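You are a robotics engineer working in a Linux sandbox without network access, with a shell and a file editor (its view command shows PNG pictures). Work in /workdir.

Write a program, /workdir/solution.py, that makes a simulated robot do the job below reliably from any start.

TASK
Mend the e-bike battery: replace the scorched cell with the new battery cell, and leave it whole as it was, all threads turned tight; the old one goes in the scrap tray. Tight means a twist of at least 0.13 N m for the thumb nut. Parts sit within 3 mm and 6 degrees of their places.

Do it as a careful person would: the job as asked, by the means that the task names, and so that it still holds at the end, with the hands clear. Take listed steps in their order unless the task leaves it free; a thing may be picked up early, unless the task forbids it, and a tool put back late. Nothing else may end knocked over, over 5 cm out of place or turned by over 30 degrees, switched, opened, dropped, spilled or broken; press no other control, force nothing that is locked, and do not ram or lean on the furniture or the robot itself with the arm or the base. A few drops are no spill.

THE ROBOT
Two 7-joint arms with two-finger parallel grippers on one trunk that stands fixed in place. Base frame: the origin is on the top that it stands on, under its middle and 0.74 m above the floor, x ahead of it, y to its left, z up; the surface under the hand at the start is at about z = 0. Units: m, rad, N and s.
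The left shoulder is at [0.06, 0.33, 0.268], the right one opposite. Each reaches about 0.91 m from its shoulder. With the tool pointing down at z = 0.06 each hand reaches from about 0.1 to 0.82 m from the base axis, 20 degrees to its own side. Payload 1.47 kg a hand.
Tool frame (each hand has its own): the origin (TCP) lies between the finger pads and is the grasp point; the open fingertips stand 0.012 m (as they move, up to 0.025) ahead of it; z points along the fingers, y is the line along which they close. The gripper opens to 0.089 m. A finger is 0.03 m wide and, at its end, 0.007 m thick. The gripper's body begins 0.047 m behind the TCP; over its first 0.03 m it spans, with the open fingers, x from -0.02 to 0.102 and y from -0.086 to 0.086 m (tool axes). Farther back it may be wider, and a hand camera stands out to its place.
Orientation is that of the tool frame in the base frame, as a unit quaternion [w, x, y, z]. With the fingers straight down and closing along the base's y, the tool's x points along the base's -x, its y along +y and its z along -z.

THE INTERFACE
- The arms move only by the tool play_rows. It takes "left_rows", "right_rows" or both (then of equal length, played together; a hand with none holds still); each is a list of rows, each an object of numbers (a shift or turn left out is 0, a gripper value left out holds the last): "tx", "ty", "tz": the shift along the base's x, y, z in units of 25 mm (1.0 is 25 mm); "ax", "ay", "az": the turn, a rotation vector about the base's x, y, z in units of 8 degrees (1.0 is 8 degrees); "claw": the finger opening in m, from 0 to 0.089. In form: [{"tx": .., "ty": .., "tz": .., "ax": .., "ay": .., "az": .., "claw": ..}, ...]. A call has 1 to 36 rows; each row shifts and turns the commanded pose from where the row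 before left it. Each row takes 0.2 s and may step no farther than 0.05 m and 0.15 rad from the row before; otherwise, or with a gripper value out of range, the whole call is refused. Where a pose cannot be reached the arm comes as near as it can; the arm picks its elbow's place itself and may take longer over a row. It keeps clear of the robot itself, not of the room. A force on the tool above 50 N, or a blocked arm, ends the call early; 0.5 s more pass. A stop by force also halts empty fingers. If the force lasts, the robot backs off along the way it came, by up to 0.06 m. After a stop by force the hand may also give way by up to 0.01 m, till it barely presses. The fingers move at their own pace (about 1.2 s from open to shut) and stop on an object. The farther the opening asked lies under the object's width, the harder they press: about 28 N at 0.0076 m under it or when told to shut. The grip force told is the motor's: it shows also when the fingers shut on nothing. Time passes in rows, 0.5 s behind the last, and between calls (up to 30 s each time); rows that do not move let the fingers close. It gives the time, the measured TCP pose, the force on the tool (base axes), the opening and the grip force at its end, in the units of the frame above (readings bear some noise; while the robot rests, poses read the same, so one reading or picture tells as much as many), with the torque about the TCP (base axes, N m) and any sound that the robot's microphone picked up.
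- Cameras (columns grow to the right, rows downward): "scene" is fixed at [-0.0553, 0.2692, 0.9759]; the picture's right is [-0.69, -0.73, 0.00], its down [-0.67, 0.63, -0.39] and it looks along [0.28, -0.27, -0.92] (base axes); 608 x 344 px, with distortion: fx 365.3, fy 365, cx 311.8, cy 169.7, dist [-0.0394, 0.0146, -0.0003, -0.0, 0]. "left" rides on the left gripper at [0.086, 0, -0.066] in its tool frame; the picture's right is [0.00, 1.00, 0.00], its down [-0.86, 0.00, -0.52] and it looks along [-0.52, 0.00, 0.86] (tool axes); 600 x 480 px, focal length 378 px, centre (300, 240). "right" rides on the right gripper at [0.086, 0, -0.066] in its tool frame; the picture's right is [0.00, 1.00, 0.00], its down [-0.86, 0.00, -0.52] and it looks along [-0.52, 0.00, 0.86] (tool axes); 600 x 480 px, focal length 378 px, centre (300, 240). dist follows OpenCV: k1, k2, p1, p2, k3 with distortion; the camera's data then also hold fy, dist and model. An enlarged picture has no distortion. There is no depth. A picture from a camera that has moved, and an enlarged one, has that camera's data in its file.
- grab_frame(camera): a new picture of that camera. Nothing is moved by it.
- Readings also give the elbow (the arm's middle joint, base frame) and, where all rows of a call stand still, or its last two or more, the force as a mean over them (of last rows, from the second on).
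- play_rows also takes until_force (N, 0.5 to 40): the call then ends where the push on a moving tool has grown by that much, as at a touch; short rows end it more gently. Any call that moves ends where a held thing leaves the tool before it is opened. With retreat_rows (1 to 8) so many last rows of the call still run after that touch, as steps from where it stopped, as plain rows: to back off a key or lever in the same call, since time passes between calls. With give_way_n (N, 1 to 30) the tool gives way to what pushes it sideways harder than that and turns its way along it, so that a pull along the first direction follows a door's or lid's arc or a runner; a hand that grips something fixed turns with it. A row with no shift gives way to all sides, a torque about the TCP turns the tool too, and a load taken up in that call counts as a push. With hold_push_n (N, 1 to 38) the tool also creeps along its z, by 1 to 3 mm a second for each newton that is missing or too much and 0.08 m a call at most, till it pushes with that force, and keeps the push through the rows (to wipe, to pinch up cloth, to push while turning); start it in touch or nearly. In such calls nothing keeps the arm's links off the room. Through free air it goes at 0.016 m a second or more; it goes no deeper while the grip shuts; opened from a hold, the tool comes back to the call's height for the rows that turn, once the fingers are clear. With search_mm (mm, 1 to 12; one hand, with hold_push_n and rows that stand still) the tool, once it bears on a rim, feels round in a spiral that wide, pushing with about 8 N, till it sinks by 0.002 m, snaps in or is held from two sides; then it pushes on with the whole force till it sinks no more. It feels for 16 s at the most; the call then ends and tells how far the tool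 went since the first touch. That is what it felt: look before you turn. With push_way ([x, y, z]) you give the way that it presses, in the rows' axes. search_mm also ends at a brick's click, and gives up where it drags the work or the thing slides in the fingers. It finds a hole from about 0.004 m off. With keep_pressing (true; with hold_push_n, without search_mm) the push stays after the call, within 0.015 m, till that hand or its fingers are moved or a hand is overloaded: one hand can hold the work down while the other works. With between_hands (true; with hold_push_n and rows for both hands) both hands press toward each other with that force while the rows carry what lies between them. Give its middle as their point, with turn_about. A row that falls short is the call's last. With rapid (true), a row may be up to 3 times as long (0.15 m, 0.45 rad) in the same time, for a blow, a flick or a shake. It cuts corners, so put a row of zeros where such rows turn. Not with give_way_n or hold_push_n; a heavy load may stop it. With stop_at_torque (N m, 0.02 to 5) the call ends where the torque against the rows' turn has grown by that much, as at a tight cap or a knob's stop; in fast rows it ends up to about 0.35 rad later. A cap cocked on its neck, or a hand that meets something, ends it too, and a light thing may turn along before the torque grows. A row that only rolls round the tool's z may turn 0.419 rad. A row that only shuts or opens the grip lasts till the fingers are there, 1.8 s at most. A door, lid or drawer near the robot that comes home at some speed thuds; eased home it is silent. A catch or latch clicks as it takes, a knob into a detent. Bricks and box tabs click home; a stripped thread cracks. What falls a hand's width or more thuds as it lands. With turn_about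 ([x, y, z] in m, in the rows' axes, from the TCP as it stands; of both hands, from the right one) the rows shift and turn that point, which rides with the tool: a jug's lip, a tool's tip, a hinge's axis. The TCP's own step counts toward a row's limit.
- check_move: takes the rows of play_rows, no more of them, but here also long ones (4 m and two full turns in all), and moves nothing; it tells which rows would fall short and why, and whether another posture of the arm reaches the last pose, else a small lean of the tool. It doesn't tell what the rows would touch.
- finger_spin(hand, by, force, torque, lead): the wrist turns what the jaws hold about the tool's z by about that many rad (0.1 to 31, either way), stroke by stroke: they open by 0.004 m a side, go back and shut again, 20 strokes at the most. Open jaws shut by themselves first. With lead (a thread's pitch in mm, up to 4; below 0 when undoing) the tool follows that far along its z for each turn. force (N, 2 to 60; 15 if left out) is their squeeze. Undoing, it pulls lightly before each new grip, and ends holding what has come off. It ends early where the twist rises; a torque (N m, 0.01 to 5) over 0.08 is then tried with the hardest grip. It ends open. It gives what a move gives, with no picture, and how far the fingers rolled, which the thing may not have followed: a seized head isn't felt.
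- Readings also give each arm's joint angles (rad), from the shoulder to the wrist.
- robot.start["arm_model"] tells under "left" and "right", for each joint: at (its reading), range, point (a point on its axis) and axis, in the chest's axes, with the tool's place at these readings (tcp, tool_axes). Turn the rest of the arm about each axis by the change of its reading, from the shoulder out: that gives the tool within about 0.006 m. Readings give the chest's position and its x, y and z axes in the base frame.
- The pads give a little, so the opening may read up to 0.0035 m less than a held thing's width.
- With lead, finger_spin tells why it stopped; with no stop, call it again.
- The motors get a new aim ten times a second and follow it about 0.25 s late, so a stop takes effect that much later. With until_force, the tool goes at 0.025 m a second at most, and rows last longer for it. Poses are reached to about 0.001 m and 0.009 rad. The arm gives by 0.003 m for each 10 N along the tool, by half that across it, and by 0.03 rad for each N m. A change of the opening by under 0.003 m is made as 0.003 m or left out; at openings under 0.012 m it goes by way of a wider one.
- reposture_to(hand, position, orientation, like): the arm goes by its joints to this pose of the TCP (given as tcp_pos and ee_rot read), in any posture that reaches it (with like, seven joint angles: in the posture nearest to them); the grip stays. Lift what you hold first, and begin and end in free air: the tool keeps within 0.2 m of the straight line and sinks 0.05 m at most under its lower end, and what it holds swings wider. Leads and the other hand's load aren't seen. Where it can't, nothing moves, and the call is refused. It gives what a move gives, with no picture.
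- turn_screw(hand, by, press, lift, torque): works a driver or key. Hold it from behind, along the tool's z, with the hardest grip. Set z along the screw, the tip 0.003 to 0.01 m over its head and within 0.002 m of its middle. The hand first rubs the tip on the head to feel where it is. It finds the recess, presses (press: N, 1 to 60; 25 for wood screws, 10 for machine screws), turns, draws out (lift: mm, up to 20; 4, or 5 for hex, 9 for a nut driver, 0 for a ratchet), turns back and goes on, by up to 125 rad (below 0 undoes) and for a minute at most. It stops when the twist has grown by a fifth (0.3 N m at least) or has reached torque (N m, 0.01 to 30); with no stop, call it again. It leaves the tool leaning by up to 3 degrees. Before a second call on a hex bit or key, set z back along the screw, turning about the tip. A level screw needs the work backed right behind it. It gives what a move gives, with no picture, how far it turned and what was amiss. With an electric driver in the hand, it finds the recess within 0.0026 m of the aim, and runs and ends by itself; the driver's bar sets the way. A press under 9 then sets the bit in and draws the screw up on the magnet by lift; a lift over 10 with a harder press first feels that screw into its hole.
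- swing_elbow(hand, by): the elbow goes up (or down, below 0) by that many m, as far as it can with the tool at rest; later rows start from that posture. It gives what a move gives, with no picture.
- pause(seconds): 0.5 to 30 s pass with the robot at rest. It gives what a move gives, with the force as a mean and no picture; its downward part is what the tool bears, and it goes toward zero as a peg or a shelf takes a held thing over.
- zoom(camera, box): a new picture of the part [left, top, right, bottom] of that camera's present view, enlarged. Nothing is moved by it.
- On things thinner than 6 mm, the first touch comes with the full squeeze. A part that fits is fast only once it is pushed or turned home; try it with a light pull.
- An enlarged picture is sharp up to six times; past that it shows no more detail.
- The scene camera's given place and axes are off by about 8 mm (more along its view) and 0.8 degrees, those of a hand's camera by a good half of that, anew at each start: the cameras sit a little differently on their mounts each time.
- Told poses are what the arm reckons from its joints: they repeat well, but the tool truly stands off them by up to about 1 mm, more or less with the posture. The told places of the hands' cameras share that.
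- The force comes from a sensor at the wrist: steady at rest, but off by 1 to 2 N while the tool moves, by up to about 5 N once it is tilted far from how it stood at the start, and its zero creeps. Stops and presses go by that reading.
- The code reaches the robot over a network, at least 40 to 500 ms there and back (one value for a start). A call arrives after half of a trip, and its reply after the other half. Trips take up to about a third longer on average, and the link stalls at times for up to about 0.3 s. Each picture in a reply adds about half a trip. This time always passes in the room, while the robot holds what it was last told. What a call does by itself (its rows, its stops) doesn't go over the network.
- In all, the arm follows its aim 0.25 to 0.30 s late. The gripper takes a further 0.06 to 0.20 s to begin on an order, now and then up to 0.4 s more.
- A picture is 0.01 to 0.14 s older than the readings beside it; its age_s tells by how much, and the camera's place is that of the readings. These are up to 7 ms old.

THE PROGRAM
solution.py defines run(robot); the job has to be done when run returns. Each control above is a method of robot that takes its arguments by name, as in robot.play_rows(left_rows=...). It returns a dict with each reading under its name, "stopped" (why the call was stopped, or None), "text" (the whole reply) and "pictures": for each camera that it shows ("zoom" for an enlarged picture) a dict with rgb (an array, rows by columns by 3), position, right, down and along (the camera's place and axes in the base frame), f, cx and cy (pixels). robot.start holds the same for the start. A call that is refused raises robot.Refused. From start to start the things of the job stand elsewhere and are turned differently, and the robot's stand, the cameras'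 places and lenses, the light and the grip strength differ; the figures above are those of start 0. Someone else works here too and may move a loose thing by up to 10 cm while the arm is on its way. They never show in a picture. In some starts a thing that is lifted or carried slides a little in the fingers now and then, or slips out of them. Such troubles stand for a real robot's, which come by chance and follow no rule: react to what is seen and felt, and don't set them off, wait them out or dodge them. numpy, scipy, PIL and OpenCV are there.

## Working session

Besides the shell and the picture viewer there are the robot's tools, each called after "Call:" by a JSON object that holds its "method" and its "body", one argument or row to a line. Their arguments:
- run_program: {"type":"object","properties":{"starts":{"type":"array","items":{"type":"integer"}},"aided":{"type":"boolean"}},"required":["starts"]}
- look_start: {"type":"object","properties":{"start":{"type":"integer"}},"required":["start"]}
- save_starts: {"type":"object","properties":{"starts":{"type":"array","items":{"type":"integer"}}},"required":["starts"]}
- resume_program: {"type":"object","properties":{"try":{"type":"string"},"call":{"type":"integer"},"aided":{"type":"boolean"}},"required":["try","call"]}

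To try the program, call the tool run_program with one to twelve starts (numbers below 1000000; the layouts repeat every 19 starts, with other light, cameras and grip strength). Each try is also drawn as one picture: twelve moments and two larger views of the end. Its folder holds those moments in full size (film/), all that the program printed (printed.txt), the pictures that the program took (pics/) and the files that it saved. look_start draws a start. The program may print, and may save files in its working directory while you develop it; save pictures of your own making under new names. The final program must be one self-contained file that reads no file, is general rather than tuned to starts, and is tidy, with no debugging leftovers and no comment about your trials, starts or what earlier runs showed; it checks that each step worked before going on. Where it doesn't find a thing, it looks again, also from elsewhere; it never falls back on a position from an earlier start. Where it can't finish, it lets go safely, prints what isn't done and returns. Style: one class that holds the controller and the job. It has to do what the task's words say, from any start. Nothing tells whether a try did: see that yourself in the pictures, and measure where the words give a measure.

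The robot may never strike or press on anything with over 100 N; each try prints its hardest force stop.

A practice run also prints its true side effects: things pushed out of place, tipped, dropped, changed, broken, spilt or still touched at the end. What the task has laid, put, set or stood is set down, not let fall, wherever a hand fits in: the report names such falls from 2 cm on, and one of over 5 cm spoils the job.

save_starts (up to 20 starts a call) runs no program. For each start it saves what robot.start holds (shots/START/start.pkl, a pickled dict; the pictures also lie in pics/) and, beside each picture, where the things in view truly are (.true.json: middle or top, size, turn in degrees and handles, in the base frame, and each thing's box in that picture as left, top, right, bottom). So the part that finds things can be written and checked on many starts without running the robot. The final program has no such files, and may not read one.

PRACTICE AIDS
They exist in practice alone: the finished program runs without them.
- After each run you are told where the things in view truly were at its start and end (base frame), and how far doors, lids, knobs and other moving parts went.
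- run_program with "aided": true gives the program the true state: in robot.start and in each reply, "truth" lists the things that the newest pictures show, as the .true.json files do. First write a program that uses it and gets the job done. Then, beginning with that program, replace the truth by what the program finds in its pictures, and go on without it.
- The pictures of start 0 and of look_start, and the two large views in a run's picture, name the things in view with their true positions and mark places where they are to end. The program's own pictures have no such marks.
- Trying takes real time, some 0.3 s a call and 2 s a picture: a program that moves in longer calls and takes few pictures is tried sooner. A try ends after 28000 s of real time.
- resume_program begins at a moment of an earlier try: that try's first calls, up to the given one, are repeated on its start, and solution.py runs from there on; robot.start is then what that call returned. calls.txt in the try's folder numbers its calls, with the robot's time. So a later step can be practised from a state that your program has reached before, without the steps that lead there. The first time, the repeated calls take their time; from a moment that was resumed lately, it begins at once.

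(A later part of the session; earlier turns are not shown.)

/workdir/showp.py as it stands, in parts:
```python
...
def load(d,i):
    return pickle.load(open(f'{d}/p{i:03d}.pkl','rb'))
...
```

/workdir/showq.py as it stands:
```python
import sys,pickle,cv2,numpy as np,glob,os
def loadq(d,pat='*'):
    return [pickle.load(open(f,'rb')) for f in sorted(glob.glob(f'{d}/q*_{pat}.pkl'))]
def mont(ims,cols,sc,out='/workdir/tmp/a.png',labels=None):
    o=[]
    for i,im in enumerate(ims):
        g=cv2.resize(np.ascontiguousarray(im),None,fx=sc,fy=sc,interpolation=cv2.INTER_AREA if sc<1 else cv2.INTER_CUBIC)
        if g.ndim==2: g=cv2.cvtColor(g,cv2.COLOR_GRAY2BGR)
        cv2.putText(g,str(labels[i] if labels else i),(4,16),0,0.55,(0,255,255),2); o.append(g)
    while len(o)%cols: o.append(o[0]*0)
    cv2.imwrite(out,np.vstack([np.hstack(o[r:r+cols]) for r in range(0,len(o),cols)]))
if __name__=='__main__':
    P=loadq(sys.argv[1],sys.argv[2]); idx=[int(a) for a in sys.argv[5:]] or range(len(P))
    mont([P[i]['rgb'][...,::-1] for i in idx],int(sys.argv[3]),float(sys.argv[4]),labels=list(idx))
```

View /workdir/tmp/a.png

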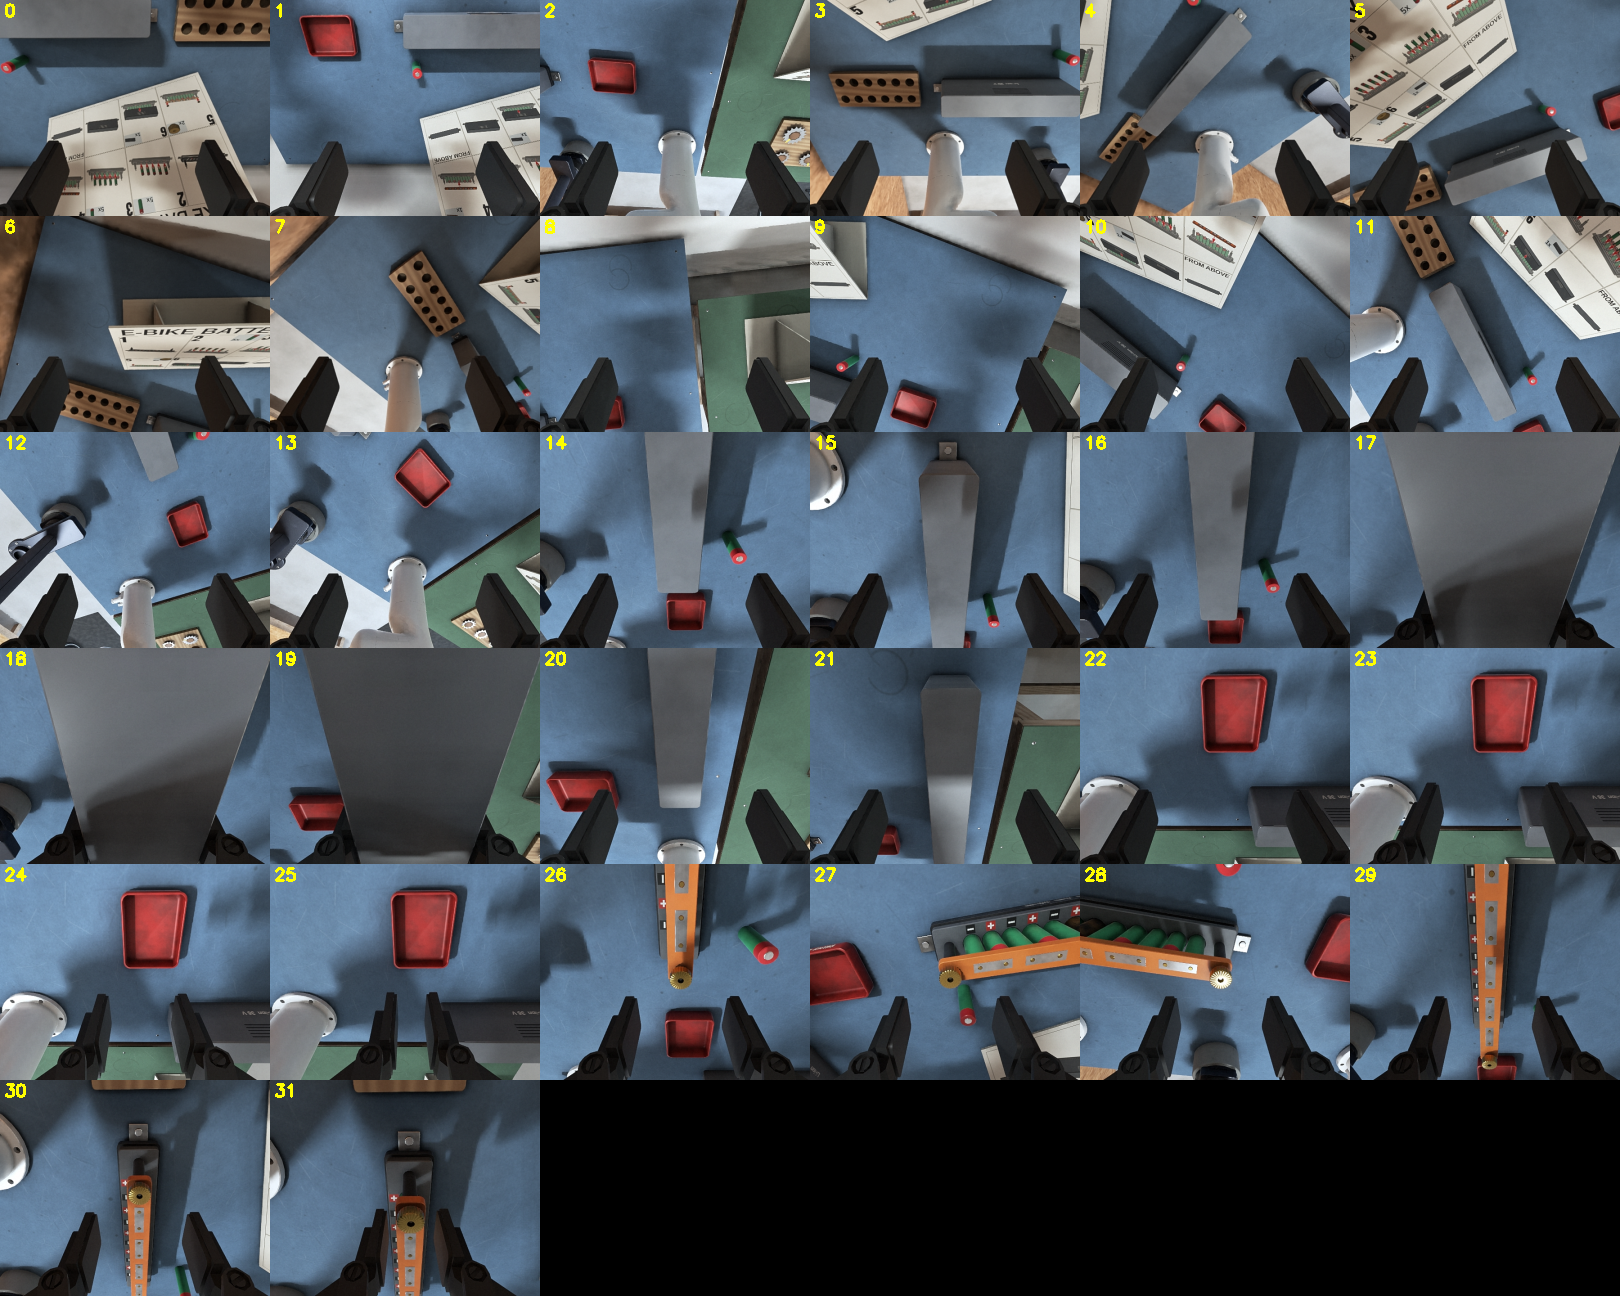

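```bash
cd /workdir; cat showp.py | head -20; cat > tmp/f1.py <<'E'
import sys; sys.path.insert(0,'/workdir')
from showq import *
ims=[]
for r in ('015_start119','015_start121','015_start115'):
    P=loadq('runs/'+r,'survey')
    for h in ('left','right'):
        S=np.array([p['rgb'] for p in P if p['hand']==h])
        m=np.median(S,0).astype(np.uint8)
        g=(255*(m/255.)**0.6).astype(np.uint8)
        ims.append(np.hstack([g[290:400,90:200],g[290:400,400:510]])[...,::-1])
mont(ims,2,3.5)
E
python tmp/f1.py
```

```text
import sys,pickle,cv2,numpy as np,glob,os
def load(d,i):
    return pickle.load(open(f'{d}/p{i:03d}.pkl','rb'))
if __name__=='__main__':
    d=sys.argv[1]; cols=int(sys.argv[2]); sc=float(sys.argv[3]); idx=[int(a) for a in sys.argv[4:]]
    ims=[]
    for i in idx:
        im=load(d,i)[1]['rgb'][...,::-1]; g=np.zeros((480,608,3),np.uint8); g[:min(480,im.shape[0]),:min(608,im.shape[1])]=im[:480,:608]
        g=cv2.resize(g,None,fx=sc,fy=sc,interpolation=cv2.INTER_AREA if sc<1 else cv2.INTER_CUBIC); cv2.putText(g,str(i),(4,16),0,0.6,(0,255,255),2); ims.append(g)
    while len(ims)%cols: ims.append(ims[0]*0)
    cv2.imwrite('/workdir/tmp/a.png',np.vstack([np.hstack(ims[r:r+cols]) for r in range(0,len(ims),cols)]))
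```

View /workdir/tmp/a.png

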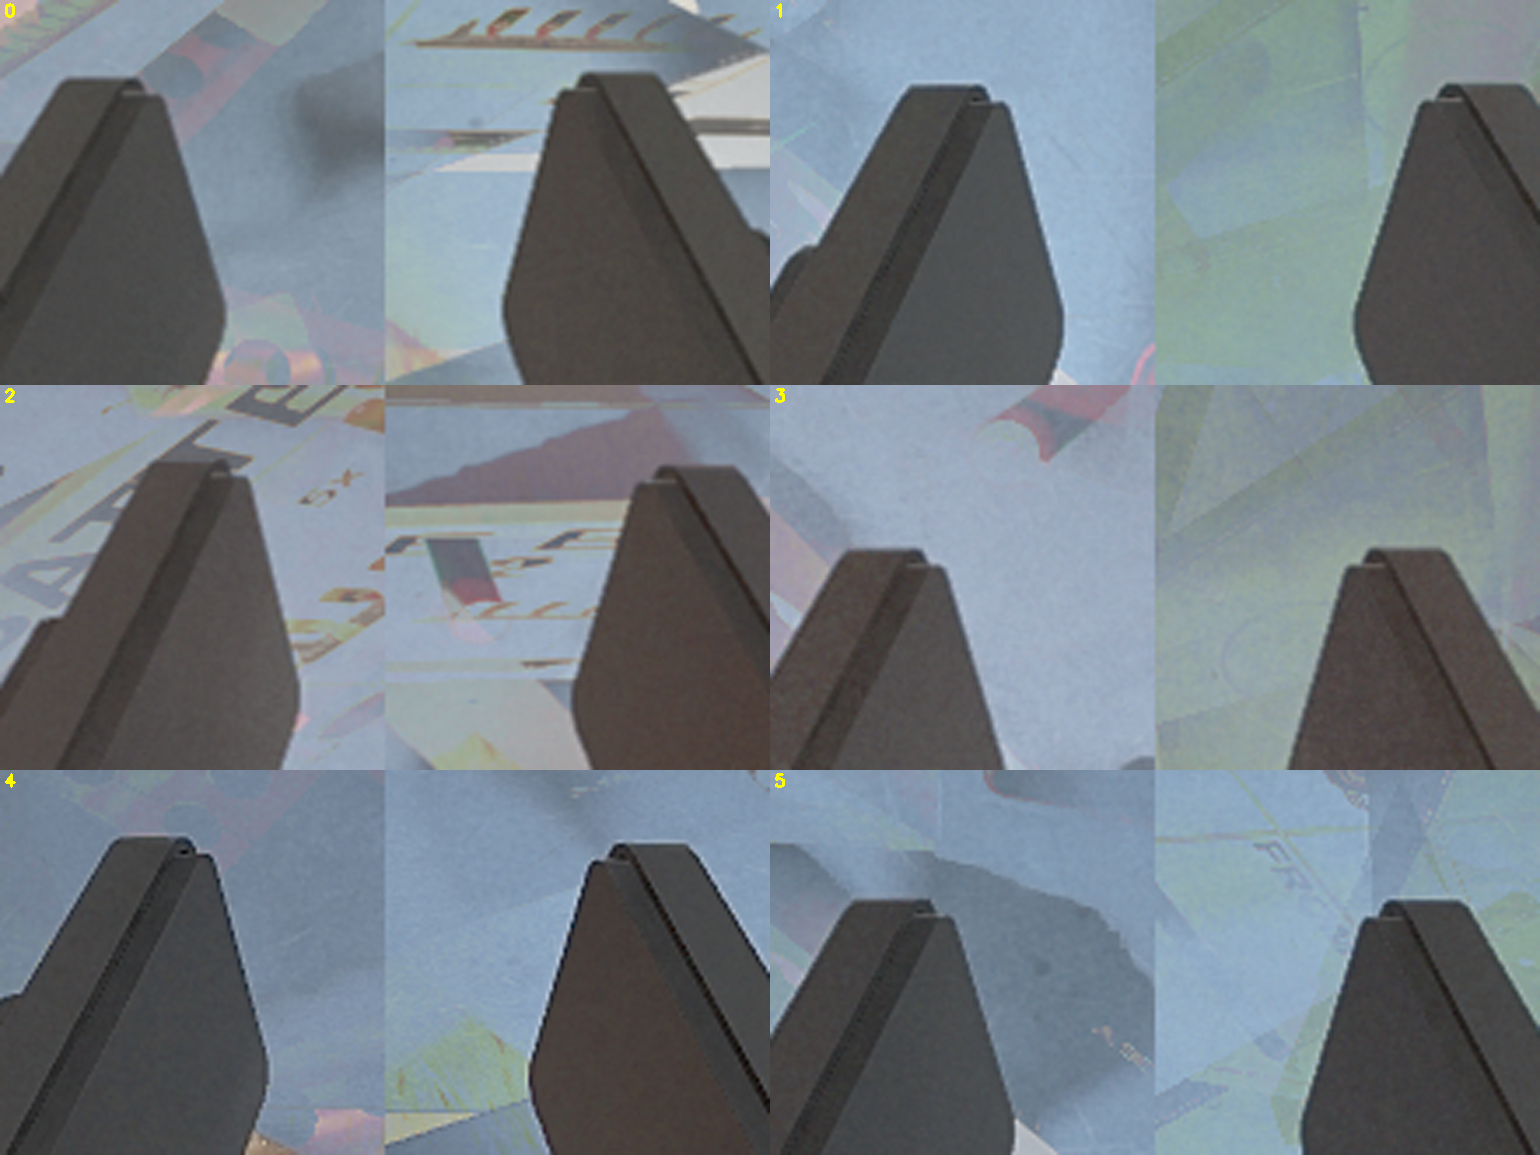

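```bash
cd /workdir; cat > tmp/f2.py <<'E'
import sys,json; sys.path.insert(0,'/workdir')
from showq import *
np.set_printoptions(precision=2,suppress=True,linewidth=200)
def chroma(rgb):
    l=np.log(cv2.GaussianBlur(rgb,(0,0),0.8).astype(np.float32)+8)
    return np.stack([l[...,0]-l[...,1],l[...,2]-l[...,1],l.mean(-1)],-1)
def proj(p,P):
    C=np.stack([p['right'],p['down'],p['along']],1); c=(np.asarray(P)-p['position'])@C
    return np.stack([p['f']*c[...,0]/c[...,2]+p['cx']-0.5,p['f']*c[...,1]/c[...,2]+p['cy']-0.5],-1)
ims=[]
for s in range(19):
    S=pickle.load(open(f'shots/{s}/start.pkl','rb')); T={t['name']:t for t in json.load(open(glob.glob(f'shots/{s}/pics/*scene*.true.json')[0]))['things']}
    for h in('left','right'):
        p=S['pictures'][h]; c=chroma(p['rgb']); m=(c[...,1]-c[...,0]>0.25)&(c[...,0]<-0.05)
        t=np.median(c[m],0); lo=np.percentile(c[m],3,0); hi=np.percentile(c[m],97,0)
        cc=np.array(T['battery cover']['centre']); P=np.array([[cc[0],cc[1]+d,0.106] for d in np.linspace(-.13,.13,14)]); uv=proj(p,P).round().astype(int)
        ok=(uv[:,0]>0)&(uv[:,0]<600)&(uv[:,1]>3)&(uv[:,1]<300)
        cv=np.median(c[uv[ok,1],uv[ok,0]],0) if ok.any() else np.nan*t
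        print(s,h[0],'%.2f'%m.mean(),t,lo-t,hi-t,'cover',cv,cv-t)
    ims.append(S['pictures']['right']['rgb'][...,::-1])
mont(ims,5,0.5)
E
python tmp/f2.py
```

```text
0 l 0.25 [-0.16  0.11  4.49] [-0.02 -0.02 -0.21] [0.02 0.02 0.16] cover [nan nan nan] [nan nan nan]
0 r 0.41 [-0.19  0.18  4.56] [-0.02 -0.05 -0.4 ] [0.05 0.02 0.22] cover [nan nan nan] [nan nan nan]
1 l 0.33 [-0.16  0.14  4.39] [-0.03 -0.03 -0.36] [0.03 0.02 0.25] cover [nan nan nan] [nan nan nan]
1 r 0.41 [-0.15  0.14  4.73] [-0.02 -0.03 -0.34] [0.03 0.02 0.23] cover [ 0.06 -0.01  4.86] [ 0.21 -0.15  0.13]
2 l 0.32 [-0.19  0.13  4.34] [-0.04 -0.04 -0.49] [0.04 0.03 0.29] cover [nan nan nan] [nan nan nan]
2 r 0.38 [-0.22  0.14  4.32] [-0.03 -0.04 -0.5 ] [0.05 0.03 0.25] cover [-0.01  0.    4.54] [ 0.21 -0.14  0.22]
3 l 0.04 [-0.14  0.14  4.63] [-0.02 -0.02 -0.63] [0.02 0.02 0.13] cover [nan nan nan] [nan nan nan]
3 r 0.44 [-0.23  0.2   4.53] [-0.02 -0.03 -0.48] [0.04 0.02 0.13] cover [nan nan nan] [nan nan nan]
4 l 0.46 [-0.17  0.19  4.38] [-0.05 -0.05 -0.42] [0.05 0.04 0.42] cover [nan nan nan] [nan nan nan]
4 r 0.31 [-0.23  0.23  4.5 ] [-0.02 -0.05 -0.44] [0.06 0.02 0.24] cover [nan nan nan] [nan nan nan]
5 l 0.17 [-0.13  0.14  4.61] [-0.02 -0.02 -0.24] [0.02 0.02 0.16] cover [nan nan nan] [nan nan nan]
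5 r 0.87 [-0.41  0.27  4.62] [-0.06 -0.21 -0.97] [0.24 0.05 0.66] cover [nan nan nan] [nan nan nan]
6 l 0.23 [-0.13  0.15  4.7 ] [-0.03 -0.02 -0.2 ] [0.02 0.02 0.13] cover [nan nan nan] [nan nan nan]
6 r 0.24 [-0.23  0.21  4.56] [-0.02 -0.03 -0.21] [0.03 0.02 0.18] cover [nan nan nan] [nan nan nan]
7 l 0.18 [-0.19  0.16  4.54] [-0.04 -0.05 -0.28] [0.05 0.03 0.36] cover [nan nan nan] [nan nan nan]
7 r 0.36 [-0.21  0.18  4.83] [-0.02 -0.03 -0.27] [0.03 0.02 0.13] cover [nan nan nan] [nan nan nan]
8 l 0.22 [-0.15  0.13  4.48] [-0.04 -0.02 -0.35] [0.02 0.03 0.3 ] cover [0.02 0.   4.79] [ 0.18 -0.13  0.3 ]
8 r 0.31 [-0.22  0.16  4.47] [-0.02 -0.06 -0.68] [0.06 0.02 0.26] cover [nan nan nan] [nan nan nan]
9 l 0.37 [-0.2   0.17  4.32] [-0.03 -0.06 -0.67] [0.05 0.02 0.18] cover [-0.03  0.04  4.6 ] [ 0.17 -0.13  0.28]
9 r 0.39 [-0.29  0.22  4.61] [-0.02 -0.06 -0.54] [0.05 0.02 0.12] cover [nan nan nan] [nan nan nan]
10 l 0.33 [-0.18  0.17  4.62] [-0.03 -0.05 -0.56] [0.05 0.02 0.18] cover [-0.01  0.04  4.95] [ 0.17 -0.13  0.33]
10 r 0.35 [-0.22  0.16  4.67] [-0.02 -0.06 -0.6 ] [0.06 0.02 0.3 ] cover [-0.02  0.01  4.93] [ 0.2  -0.15  0.26]
11 l 0.45 [-0.16  0.18  4.32] [-0.04 -0.05 -0.5 ] [0.06 0.04 0.34] cover [nan nan nan] [nan nan nan]
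11 r 0.23 [-0.21  0.19  4.38] [-0.02 -0.02 -0.17] [0.03 0.02 0.23] cover [nan nan nan] [nan nan nan]
12 l 0.39 [-0.15  0.16  4.63] [-0.02 -0.03 -0.35] [0.04 0.02 0.14] cover [nan nan nan] [nan nan nan]
12 r 0.11 [-0.14  0.13  4.5 ] [-0.02 -0.02 -0.41] [0.02 0.02 0.1 ] cover [nan nan nan] [nan nan nan]
13 l 0.12 [-0.15  0.14  4.35] [-0.04 -0.02 -0.39] [0.02 0.03 0.18] cover [nan nan nan] [nan nan nan]
13 r 0.45 [-0.2   0.19  4.46] [-0.03 -0.05 -0.57] [0.05 0.02 0.12] cover [nan nan nan] [nan nan nan]
14 l 0.42 [-0.24  0.22  4.43] [-0.03 -0.07 -0.73] [0.08 0.03 0.26] cover [-0.06  0.08  4.7 ] [ 0.18 -0.14  0.28]
14 r 0.46 [-0.25  0.22  4.58] [-0.02 -0.05 -0.67] [0.08 0.02 0.2 ] cover [-0.04  0.07  4.76] [ 0.21 -0.14  0.18]
15 l 0.45 [-0.2   0.2   4.39] [-0.04 -0.07 -0.67] [0.07 0.03 0.34] cover [nan nan nan] [nan nan nan]
15 r 0.23 [-0.3   0.26  4.59] [-0.02 -0.03 -0.31] [0.03 0.02 0.18] cover [nan nan nan] [nan nan nan]
16 l 0.30 [-0.17  0.19  4.39] [-0.03 -0.05 -0.35] [0.04 0.03 0.34] cover [nan nan nan] [nan nan nan]
16 r 0.46 [-0.17  0.19  4.57] [-0.03 -0.04 -0.51] [0.04 0.02 0.2 ] cover [0.04 0.04 4.75] [ 0.21 -0.15  0.19]
17 l 0.36 [-0.16  0.14  4.69] [-0.03 -0.03 -0.36] [0.03 0.02 0.17] cover [nan nan nan] [nan nan nan]
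17 r 0.50 [-0.23  0.16  4.72] [-0.02 -0.05 -0.52] [0.05 0.02 0.18] cover [-0.02  0.01  4.91] [ 0.21 -0.15  0.19]
18 l 0.34 [-0.21  0.17  4.39] [-0.02 -0.03 -0.35] [0.04 0.02 0.14] cover [nan nan nan] [nan nan nan]
18 r 0.50 [-0.19  0.16  4.57] [-0.02 -0.04 -0.38] [0.03 0.02 0.14] cover [nan nan nan] [nan nan nan]
```

View /workdir/tmp/a.png

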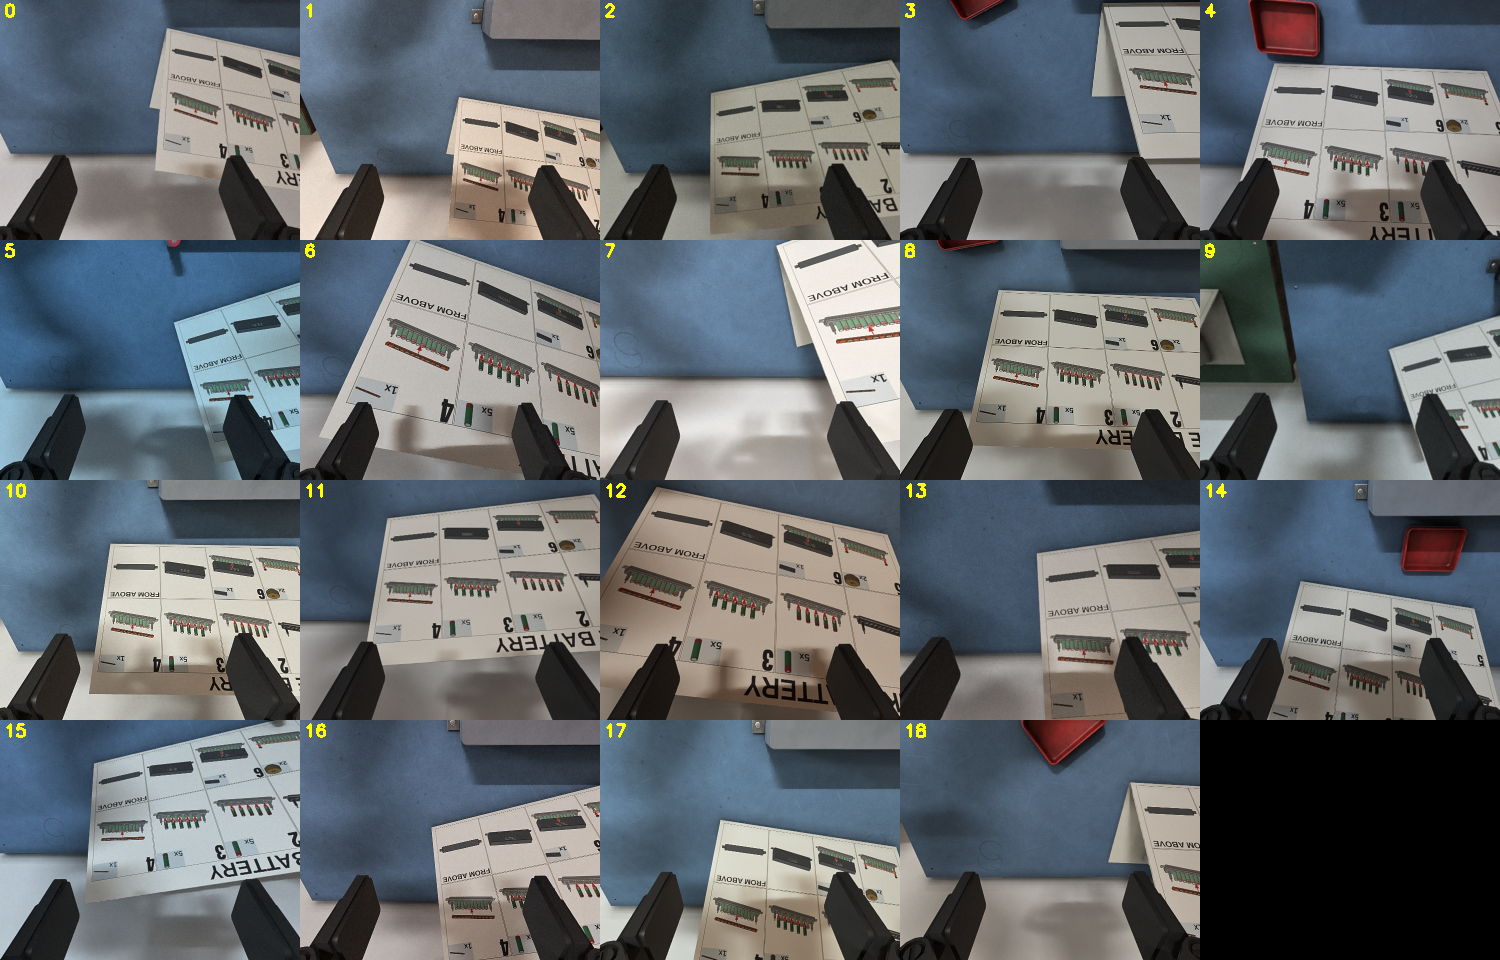

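```bash
cd /workdir; cat > tmp/f3.py <<'E'
import sys,json; sys.path.insert(0,'/workdir')
from showq import *
np.set_printoptions(precision=2,suppress=True,linewidth=200)
def chroma(rgb):
    l=np.log(cv2.GaussianBlur(rgb,(0,0),0.8).astype(np.float32)+4)
    return np.stack([l[...,0]-l[...,1],l[...,2]-l[...,1],l.mean(-1)],-1)
def table(c):
    s=c[::4,::4].reshape(-1,3); s=s[s[:,2]>3.7]; b=s[:,1]-s[:,0]
    m=b>np.percentile(b,95)-0.12
    return np.median(s[m],0),m.mean()
ims=[]
for r in ('015_start119','015_start121','015_start115','015_start127'):
    P=loadq('runs/'+r)
    for h in('left','right'):
        print(r,h,' '.join('%s%.0f'%(table(chroma(p['rgb']))[0][:3],100*table(chroma(p['rgb']))[1]) for p in P if p['hand']==h).replace('0.','.'))
    im=np.zeros((500,500,3),np.uint8)
    for p in P:
        if p['tag'] in('held',): continue
        c=chroma(p['rgb']); t,_=table(c); d=(c-t).reshape(-1,3); k=d[:,2]>-1.2
        u=np.clip((d[k,0]+0.6)*200,0,499).astype(int); v=np.clip((0.4-d[k,1])*300,0,499).astype(int)
        im[v,u]=p['rgb'].reshape(-1,3)[k][:,::-1]
    for a in np.arange(-0.5,2,0.5): cv2.line(im,(int((a+0.6)*200),0),(int((a+0.6)*200),499),(90,90,90))
    for a in np.arange(-1.25,0.4,0.25): cv2.line(im,(0,int((0.4-a)*300)),(499,int((0.4-a)*300)),(90,90,90))
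    ims.append(im)
mont(ims,4,0.9)
E
python tmp/f3.py
```

```text
015_start119 left [-.21  .17  4.56]37 [-.2   .16  4.75]48 [-.22  .17  4.73]52 [-.23  .17  4.73]46 [-.18  .15  4.39]35 [-.19  .16  4.71]51
015_start119 right [-.25  .21  4.7 ]48 [-.25  .2   4.79]47 [-.25  .2   4.67]46 [-.25  .21  4.7 ]61 [-.25  .21  4.69]53 [-.24  .2   4.86]45 [-.25  .2   4.85]61 [-.25  .2   4.87]55 [-.25  .2   4.84]75 [-.24  .2   4.78]58 [-.25  .2   4.7 ]72 [-.24  .2   4.72]31 [-.25  .2   4.85]28 [-.25  .21  4.69]18 [-.24  .2   4.63]51 [-.25  .2   4.56]57 [-.25  .2   4.71]71 [-.24  .2   4.78]69 [-.24  .2   4.88]66 [-.24  .2   4.81]67 [-.25  .2   4.74]82 [-.25  .21  4.71]71 [-.25  .2   4.82]72 [-.25  .2   4.69]77 [-.24  .2   4.72]59 [-.24  .2   4.68]57
015_start121 left [-.11  .16  4.45]18 [-.13  .17  4.76]32 [-.16  .18  4.87]33 [-.17  .19  4.59]36 [-.12  .17  4.31]34 [-.13  .17  4.73]41
015_start121 right [-.15  .19  4.56]34 [-.14  .18  4.76]54 [-.14  .18  4.58]51 [-.14  .18  4.66]61 [-.14  .18  4.59]43 [-.13  .18  4.81]36 [-.14  .18  4.7 ]64 [-.14  .18  4.79]56 [-.14  .18  4.8 ]63 [-.13  .18  4.71]53 [-.14  .18  4.74]63 [-.14  .18  4.71]23 [-.14  .18  4.73]16 [-.13  .18  4.5 ]10 [-.13  .17  4.41]48 [-.13  .17  4.4 ]51 [-.13  .18  4.66]67 [-.13  .17  4.72]65 [-.13  .18  4.62]64 [-.13  .18  4.64]63 [-.14  .18  4.79]71 [-.14  .18  4.77]59 [-.14  .18  4.89]68 [-.13  .17  4.76]63 [-.13  .18  4.65]58 [-.13  .18  4.62]55
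015_start115 left [-.24  .23  4.51]42 [-.23  .23  4.61]51 [-.24  .24  4.7 ]51 [-.24  .23  4.44]59 [-.23  .23  4.44]50 [-.23  .23  4.58]41
015_start115 right [-.26  .23  4.52]56 [-.26  .22  4.7 ]63 [-.26  .22  4.63]57 [-.26  .23  4.53]52 [-.25  .23  4.49]40 [-.25  .23  4.59]52 [-.26  .23  4.75]58 [-.26  .22  4.75]57 [-.26  .23  4.65]69 [-.25  .23  4.65]62 [-.26  .23  4.66]63 [-.25  .23  4.71]27 [-.26  .22  4.7 ]19 [-.24  .21  4.39]13 [-.26  .23  4.59]55 [-.27  .23  4.55]58 [-.24  .21  4.35]77 [-.24  .21  4.4 ]76 [-.24  .21  4.43]74 [-.24  .21  4.45]73 [-.25  .22  4.6 ]77 [-.25  .22  4.59]65 [-.25  .21  4.39]74 [-.25  .23  4.66]72 [-.25  .23  4.52]75 [-.25  .22  4.61]71
015_start127 left [-.12  .15  4.21]32 [-.14  .17  4.51]38 [-.16  .18  4.57]43 [-.17  .18  4.58]31 [-.13  .16  4.17]37 [-.13  .16  4.46]52
015_start127 right [-.25  .23  4.29]46 [-.24  .23  4.44]51 [-.24  .22  4.35]46 [-.24  .23  4.36]58 [-.24  .23  4.43]47 [-.24  .23  4.45]37 [-.24  .23  4.62]66 [-.24  .23  4.56]57 [-.24  .23  4.54]67 [-.24  .23  4.5 ]55 [-.24  .23  4.58]67 [-.24  .23  4.56]39 [-.24  .23  4.52]33
```

View /workdir/tmp/a.png

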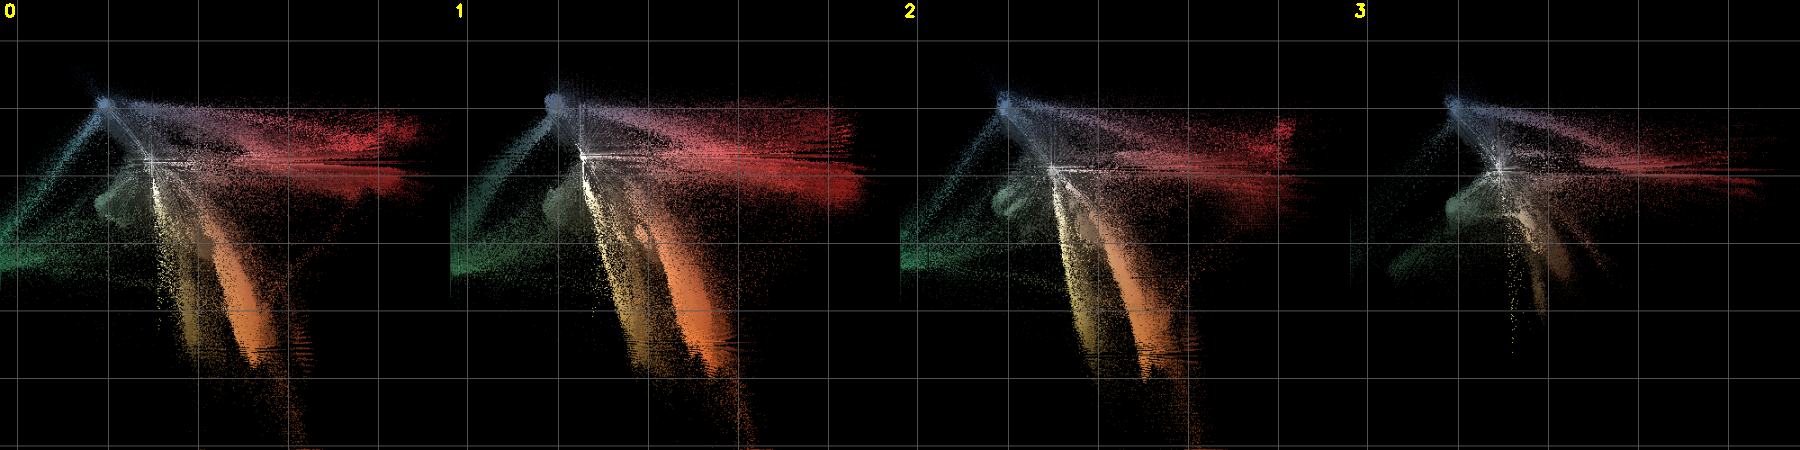

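```bash
cd /workdir; grep -l finger_spin runs/*/solution.py; for r in 007 008 009; do echo == $r; grep -n "finger_spin" runs/${r}_start3/solution.py runs/${r}_start3/calls.txt | head -8; done; cat runs/010_start3/solution.py | head -90; ls runs/015_start119/pics | wc -l; wc -l runs/015_start119/calls.txt
```

```text
runs/007_start3/solution.py
runs/008_start3/solution.py
runs/013_start3/solution.py
runs/014_start3/solution.py
== 007
runs/007_start3/solution.py:30:        rep=x.call('finger_spin',hand='right',by=-12,force=30,lead=-1.0); x.short(rep); x.sync('right',False); x.err('right'); x.zoom('right',[225,240,375,360])
runs/007_start3/calls.txt:29:29 108.4 s finger_spin
runs/007_start3/calls.txt:32:32 160.1 s finger_spin
runs/007_start3/calls.txt:35:35 221.0 s finger_spin
== 008
runs/008_start3/solution.py:9:        rep=x.call('finger_spin',hand='right',by=-6.28,force=30,lead=-0.8); x.short(rep); x.sync('right',False); x.err('right'); x.zoom('right',[225,240,375,360])
runs/008_start3/calls.txt:29:29 108.4 s finger_spin
runs/008_start3/calls.txt:32:32 160.1 s finger_spin
runs/008_start3/calls.txt:35:35 221.0 s finger_spin
runs/008_start3/calls.txt:38:38 239.2 s finger_spin
== 009
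runs/009_start3/calls.txt:29:29 108.4 s finger_spin
runs/009_start3/calls.txt:32:32 160.1 s finger_spin
runs/009_start3/calls.txt:35:35 221.0 s finger_spin
runs/009_start3/calls.txt:38:38 239.2 s finger_spin
import sys, os
sys.path.insert(0,'/workdir')
from explib import *
def turn(a,dz=0,step=0.4):
    n=int(np.ceil(abs(a)/step)); return [{'az':float(np.degrees(a/n)/8),'tz':dz/n/0.025} for _ in range(n)]
def run(robot):
    x=Y(robot); x.sync('right')
    H='right'
    c=np.array([0.275,0.13,0]); n=c+[0.0003,0.137,0]
    z=0.1193
    for k in range(6):
        zz=X.pos(x,H)[2]
        rows=[{'claw':0.028}]+turn(-np.pi,z-zz)+[{}]+[{'claw':0.0}]+turn(np.pi,0.0004)
        rep=x.call('play_rows',right_rows=rows); z+=0.0004; x.brief(H,'stroke %d want %.4f'%(k,z))
        x.sync(H); p=x.pos(H); x.say('  true z',p[2])
        rep=x.move(H,p+[0,0,0.003]); x.err(H)
        if rep['right_force'][2]>-1.5: break
        x.move(H,p)
    x.move(H,x.pos(H)+[0,0,0.02],step=0.005); x.err(H)
    x.move(H,n+[0,0,0.17],down(-90)); x.err(H)
    # creep test in free air
    for k in range(3):
        rep=x.call('play_rows',right_rows=turn(-1.2)+[{}]+[{'claw':0.0}]+turn(1.2,0.0004)); x.cmd[H][0][2]+=0.0004; x.err(H,'creep')
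    a=np.array([0.2,-0.15,0])
    x.move(H,a+[0,0,0.17],down(-90))
    x.move(H,a+[0,0,0.04],down(-90),step=0.02)
    x.move(H,a+[0,0,0.02],down(-90),step=0.002,until_force=3); x.err(H)
    x.claw(H,0.034); x.move(H,x.pos(H)+[0,0,0.04]); x.err(H)
    x.move(H,a+[0,0,0.17],down(-90))
    # bar
    x.move(H,c+[0.0003,0,0.17],down(-90),claw=0.04); x.err(H)
    x.move(H,c+[0.0003,0,0.115],down(-90),step=0.02); x.err(H)
    x.move(H,c+[0.0003,0,0.1055],down(-90),step=0.003,until_force=4); x.err(H)
    x.claw(H,0.0); x.err(H)
    x.move(H,c+[0.0003,0,0.125],down(-90),step=0.003,until_force=10); x.err(H)
    x.move(H,c+[0.0003,0,0.17],down(-90)); x.err(H); x.pic('scene')
    b=np.array([0.5,-0.24,0])
    x.move(H,b+[0,0,0.17],down(-180)); x.err(H)
    x.move(H,b+[0,0,0.04],down(-180),step=0.02)
    x.move(H,b+[0,0,0.02],down(-180),step=0.002,until_force=3); x.err(H)
    x.claw(H,0.04); x.move(H,x.pos(H)+[0,0,0.04]); x.err(H)
    x.move(H,b+[0,0,0.17],down(-180)); x.err(H)
    s=c+[0.0003,0.012,0]
    x.move(H,s+[0,0,0.17],down(-90)); x.err(H)
    x.move(H,s+[0,0,0.12],down(-90)); x.err(H)
    x.move(H,s+[0,0,0.08],down(-90),step=0.005,until_force=4); x.err(H)
    x.claw(H,0.0); x.err(H)
    for k in range(5):
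        x.move(H,s+[0,0,0.08+0.004*(k+1)],down(-90),step=0.002)
    x.move(H,s+[0,0,0.18],down(-90),step=0.01); x.err(H); x.pic('scene')
72
78 runs/015_start119/calls.txt
```

```bash
cd /workdir; for r in 007 008 009 012 013 014; do echo == $r; grep -i -E "spin|rolled|twist|roll" runs/${r}_start3/log.txt | cut -c1-330 | head -8; done; cat runs/014_start3/solution.py | tail -40
```

```text
== 007
fingers rolled: -12.008
fingers rolled: -12.008
fingers rolled: -12.008
== 008
fingers rolled: -3.84
== 009
== 012
== 013
fingers rolled: 0.017
stopped: the twist at the wrist rose to the torque asked for
== 014
before spin t 601.5 right [0.2753, 0.2665, 0.1134] [0.0, 0.708, 0.706, 0.0] F [1.7, 0.8, 0.0] M [-0.03, 0.03, -0.02] w 0.0203 28.0 stop None J [0.948, 0.705, 0.382, 1.421, -0.278, 1.07, -0.187]
fingers rolled: 0.559
stopped: the twist at the wrist rose to the torque asked for
SPIN yaw -104.0 t 615.4 right [0.275, 0.266, 0.1125] [0.001, 0.788, 0.616, 0.0] F [0.1, 0.5, 0.0] M [-0.07, 0.0, 0.0] w 0.0308 0.1 stop the twist at the wrist rose to the torque asked for J [0.979, 0.7, 0.339, 1.421, -0.25, 1.065, 0.04]
before spin t 747.1 right [0.2751, 0.2672, 0.1145] [0.0, 0.708, 0.707, 0.001] F [2.7, 1.5, -0.2] M [-0.06, -0.01, -0.05] w 0.0199 27.9 stop None J [0.949, 0.705, 0.382, 1.417, -0.279, 1.072, -0.187]
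fingers rolled: 0.035
stopped: the twist at the wrist rose to the torque asked for
SPIN yaw -93.5 t 758.9 right [0.2752, 0.2674, 0.1143] [-0.001, 0.728, 0.685, 0.001] F [0.2, 0.6, -0.3] M [-0.09, 0.02, 0.0] w 0.03 0.0 stop the twist at the wrist rose to the torque asked for J [0.956, 0.703, 0.372, 1.417, -0.272, 1.07, -0.133]
import sys, os
sys.path.insert(0,'/workdir')
from explib import *
def turn(a,dz=0,step=0.4):
    n=int(np.ceil(abs(a)/step)); return [{'az':float(np.degrees(a/n)/8),'tz':dz/n/0.025} for _ in range(n)]
def yaw(x):
    R=X.rot(x,'right'); return np.degrees(np.arctan2(-R[1,0],-R[0,0]))
def regrip(x,y):
    H='right'; x.sync(H)
    x.claw(H,0.028); x.move(H,[0.2755,0.267,0.1135],down(y),rstep=0.4); x.claw(H,0)
def undo(x):
    H='right'
    for tq in (0.1,0.13,0.16,0.2,0.24,0.28):
        regrip(x,-90)
        rep=x.call('play_rows',right_rows=turn(0.7,0,0.02),stop_at_torque=tq); x.brief(H,'UNDO %.2f yaw %.1f'%(tq,yaw(x)))
        if not rep['stopped']: break
def run(robot):
    x=Y(robot); H='right'
    regrip(x,-90); x.brief(H,'before spin')
    rep=x.call('finger_spin',hand=H,by=3.0,lead=0.8,torque=0.22,force=30); x.short(rep); x.brief(H,'SPIN yaw %.1f'%yaw(x))
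    undo(x)
    regrip(x,0)
    for k in range(3):
        rep=x.call('play_rows',right_rows=turn(-1.0,0,0.03),stop_at_torque=0.22); x.brief(H,'SLOW yaw %.1f'%(yaw(x)))
        if rep['stopped']: break
    undo(x)
    regrip(x,0)
    rep=x.call('play_rows',right_rows=turn(-2.0,0,0.1)); x.brief(H,'PLAIN yaw %.1f'%(yaw(x)))
    undo(x)
    regrip(x,0)
    rep=x.call('play_rows',right_rows=turn(-2.0,0,0.4),stop_at_torque=0.1); x.brief(H,'FAST yaw %.1f'%(yaw(x)))
    regrip(x,-90); x.brief(H,'before spin')
    rep=x.call('finger_spin',hand=H,by=3.0,lead=0.8,torque=0.22,force=30); x.short(rep); x.brief(H,'SPIN yaw %.1f'%yaw(x))
    undo(x)
```

```bash
cd /workdir; ls runs/010_start3/*.pkl | wc -l; ls runs/011_start3/*.pkl | wc -l; python - <<'E'
from showp import load
from showq import mont
import glob
n=len(glob.glob('runs/010_start3/p0*.pkl')); m=len(glob.glob('runs/011_start3/p0*.pkl'))
ims=[];lab=[]
for r,idx in (('010',range(n-22,n)),('011',range(0,14))):
    for i in idx:
        c,p,_=load(f'runs/{r}_start3',i)
        if p['rgb'].shape==(480,600,3): ims.append(p['rgb'][...,::-1]); lab.append(f'{r}:{i}')
mont(ims,6,0.5,labels=lab)
E
```

```text
25
27
```

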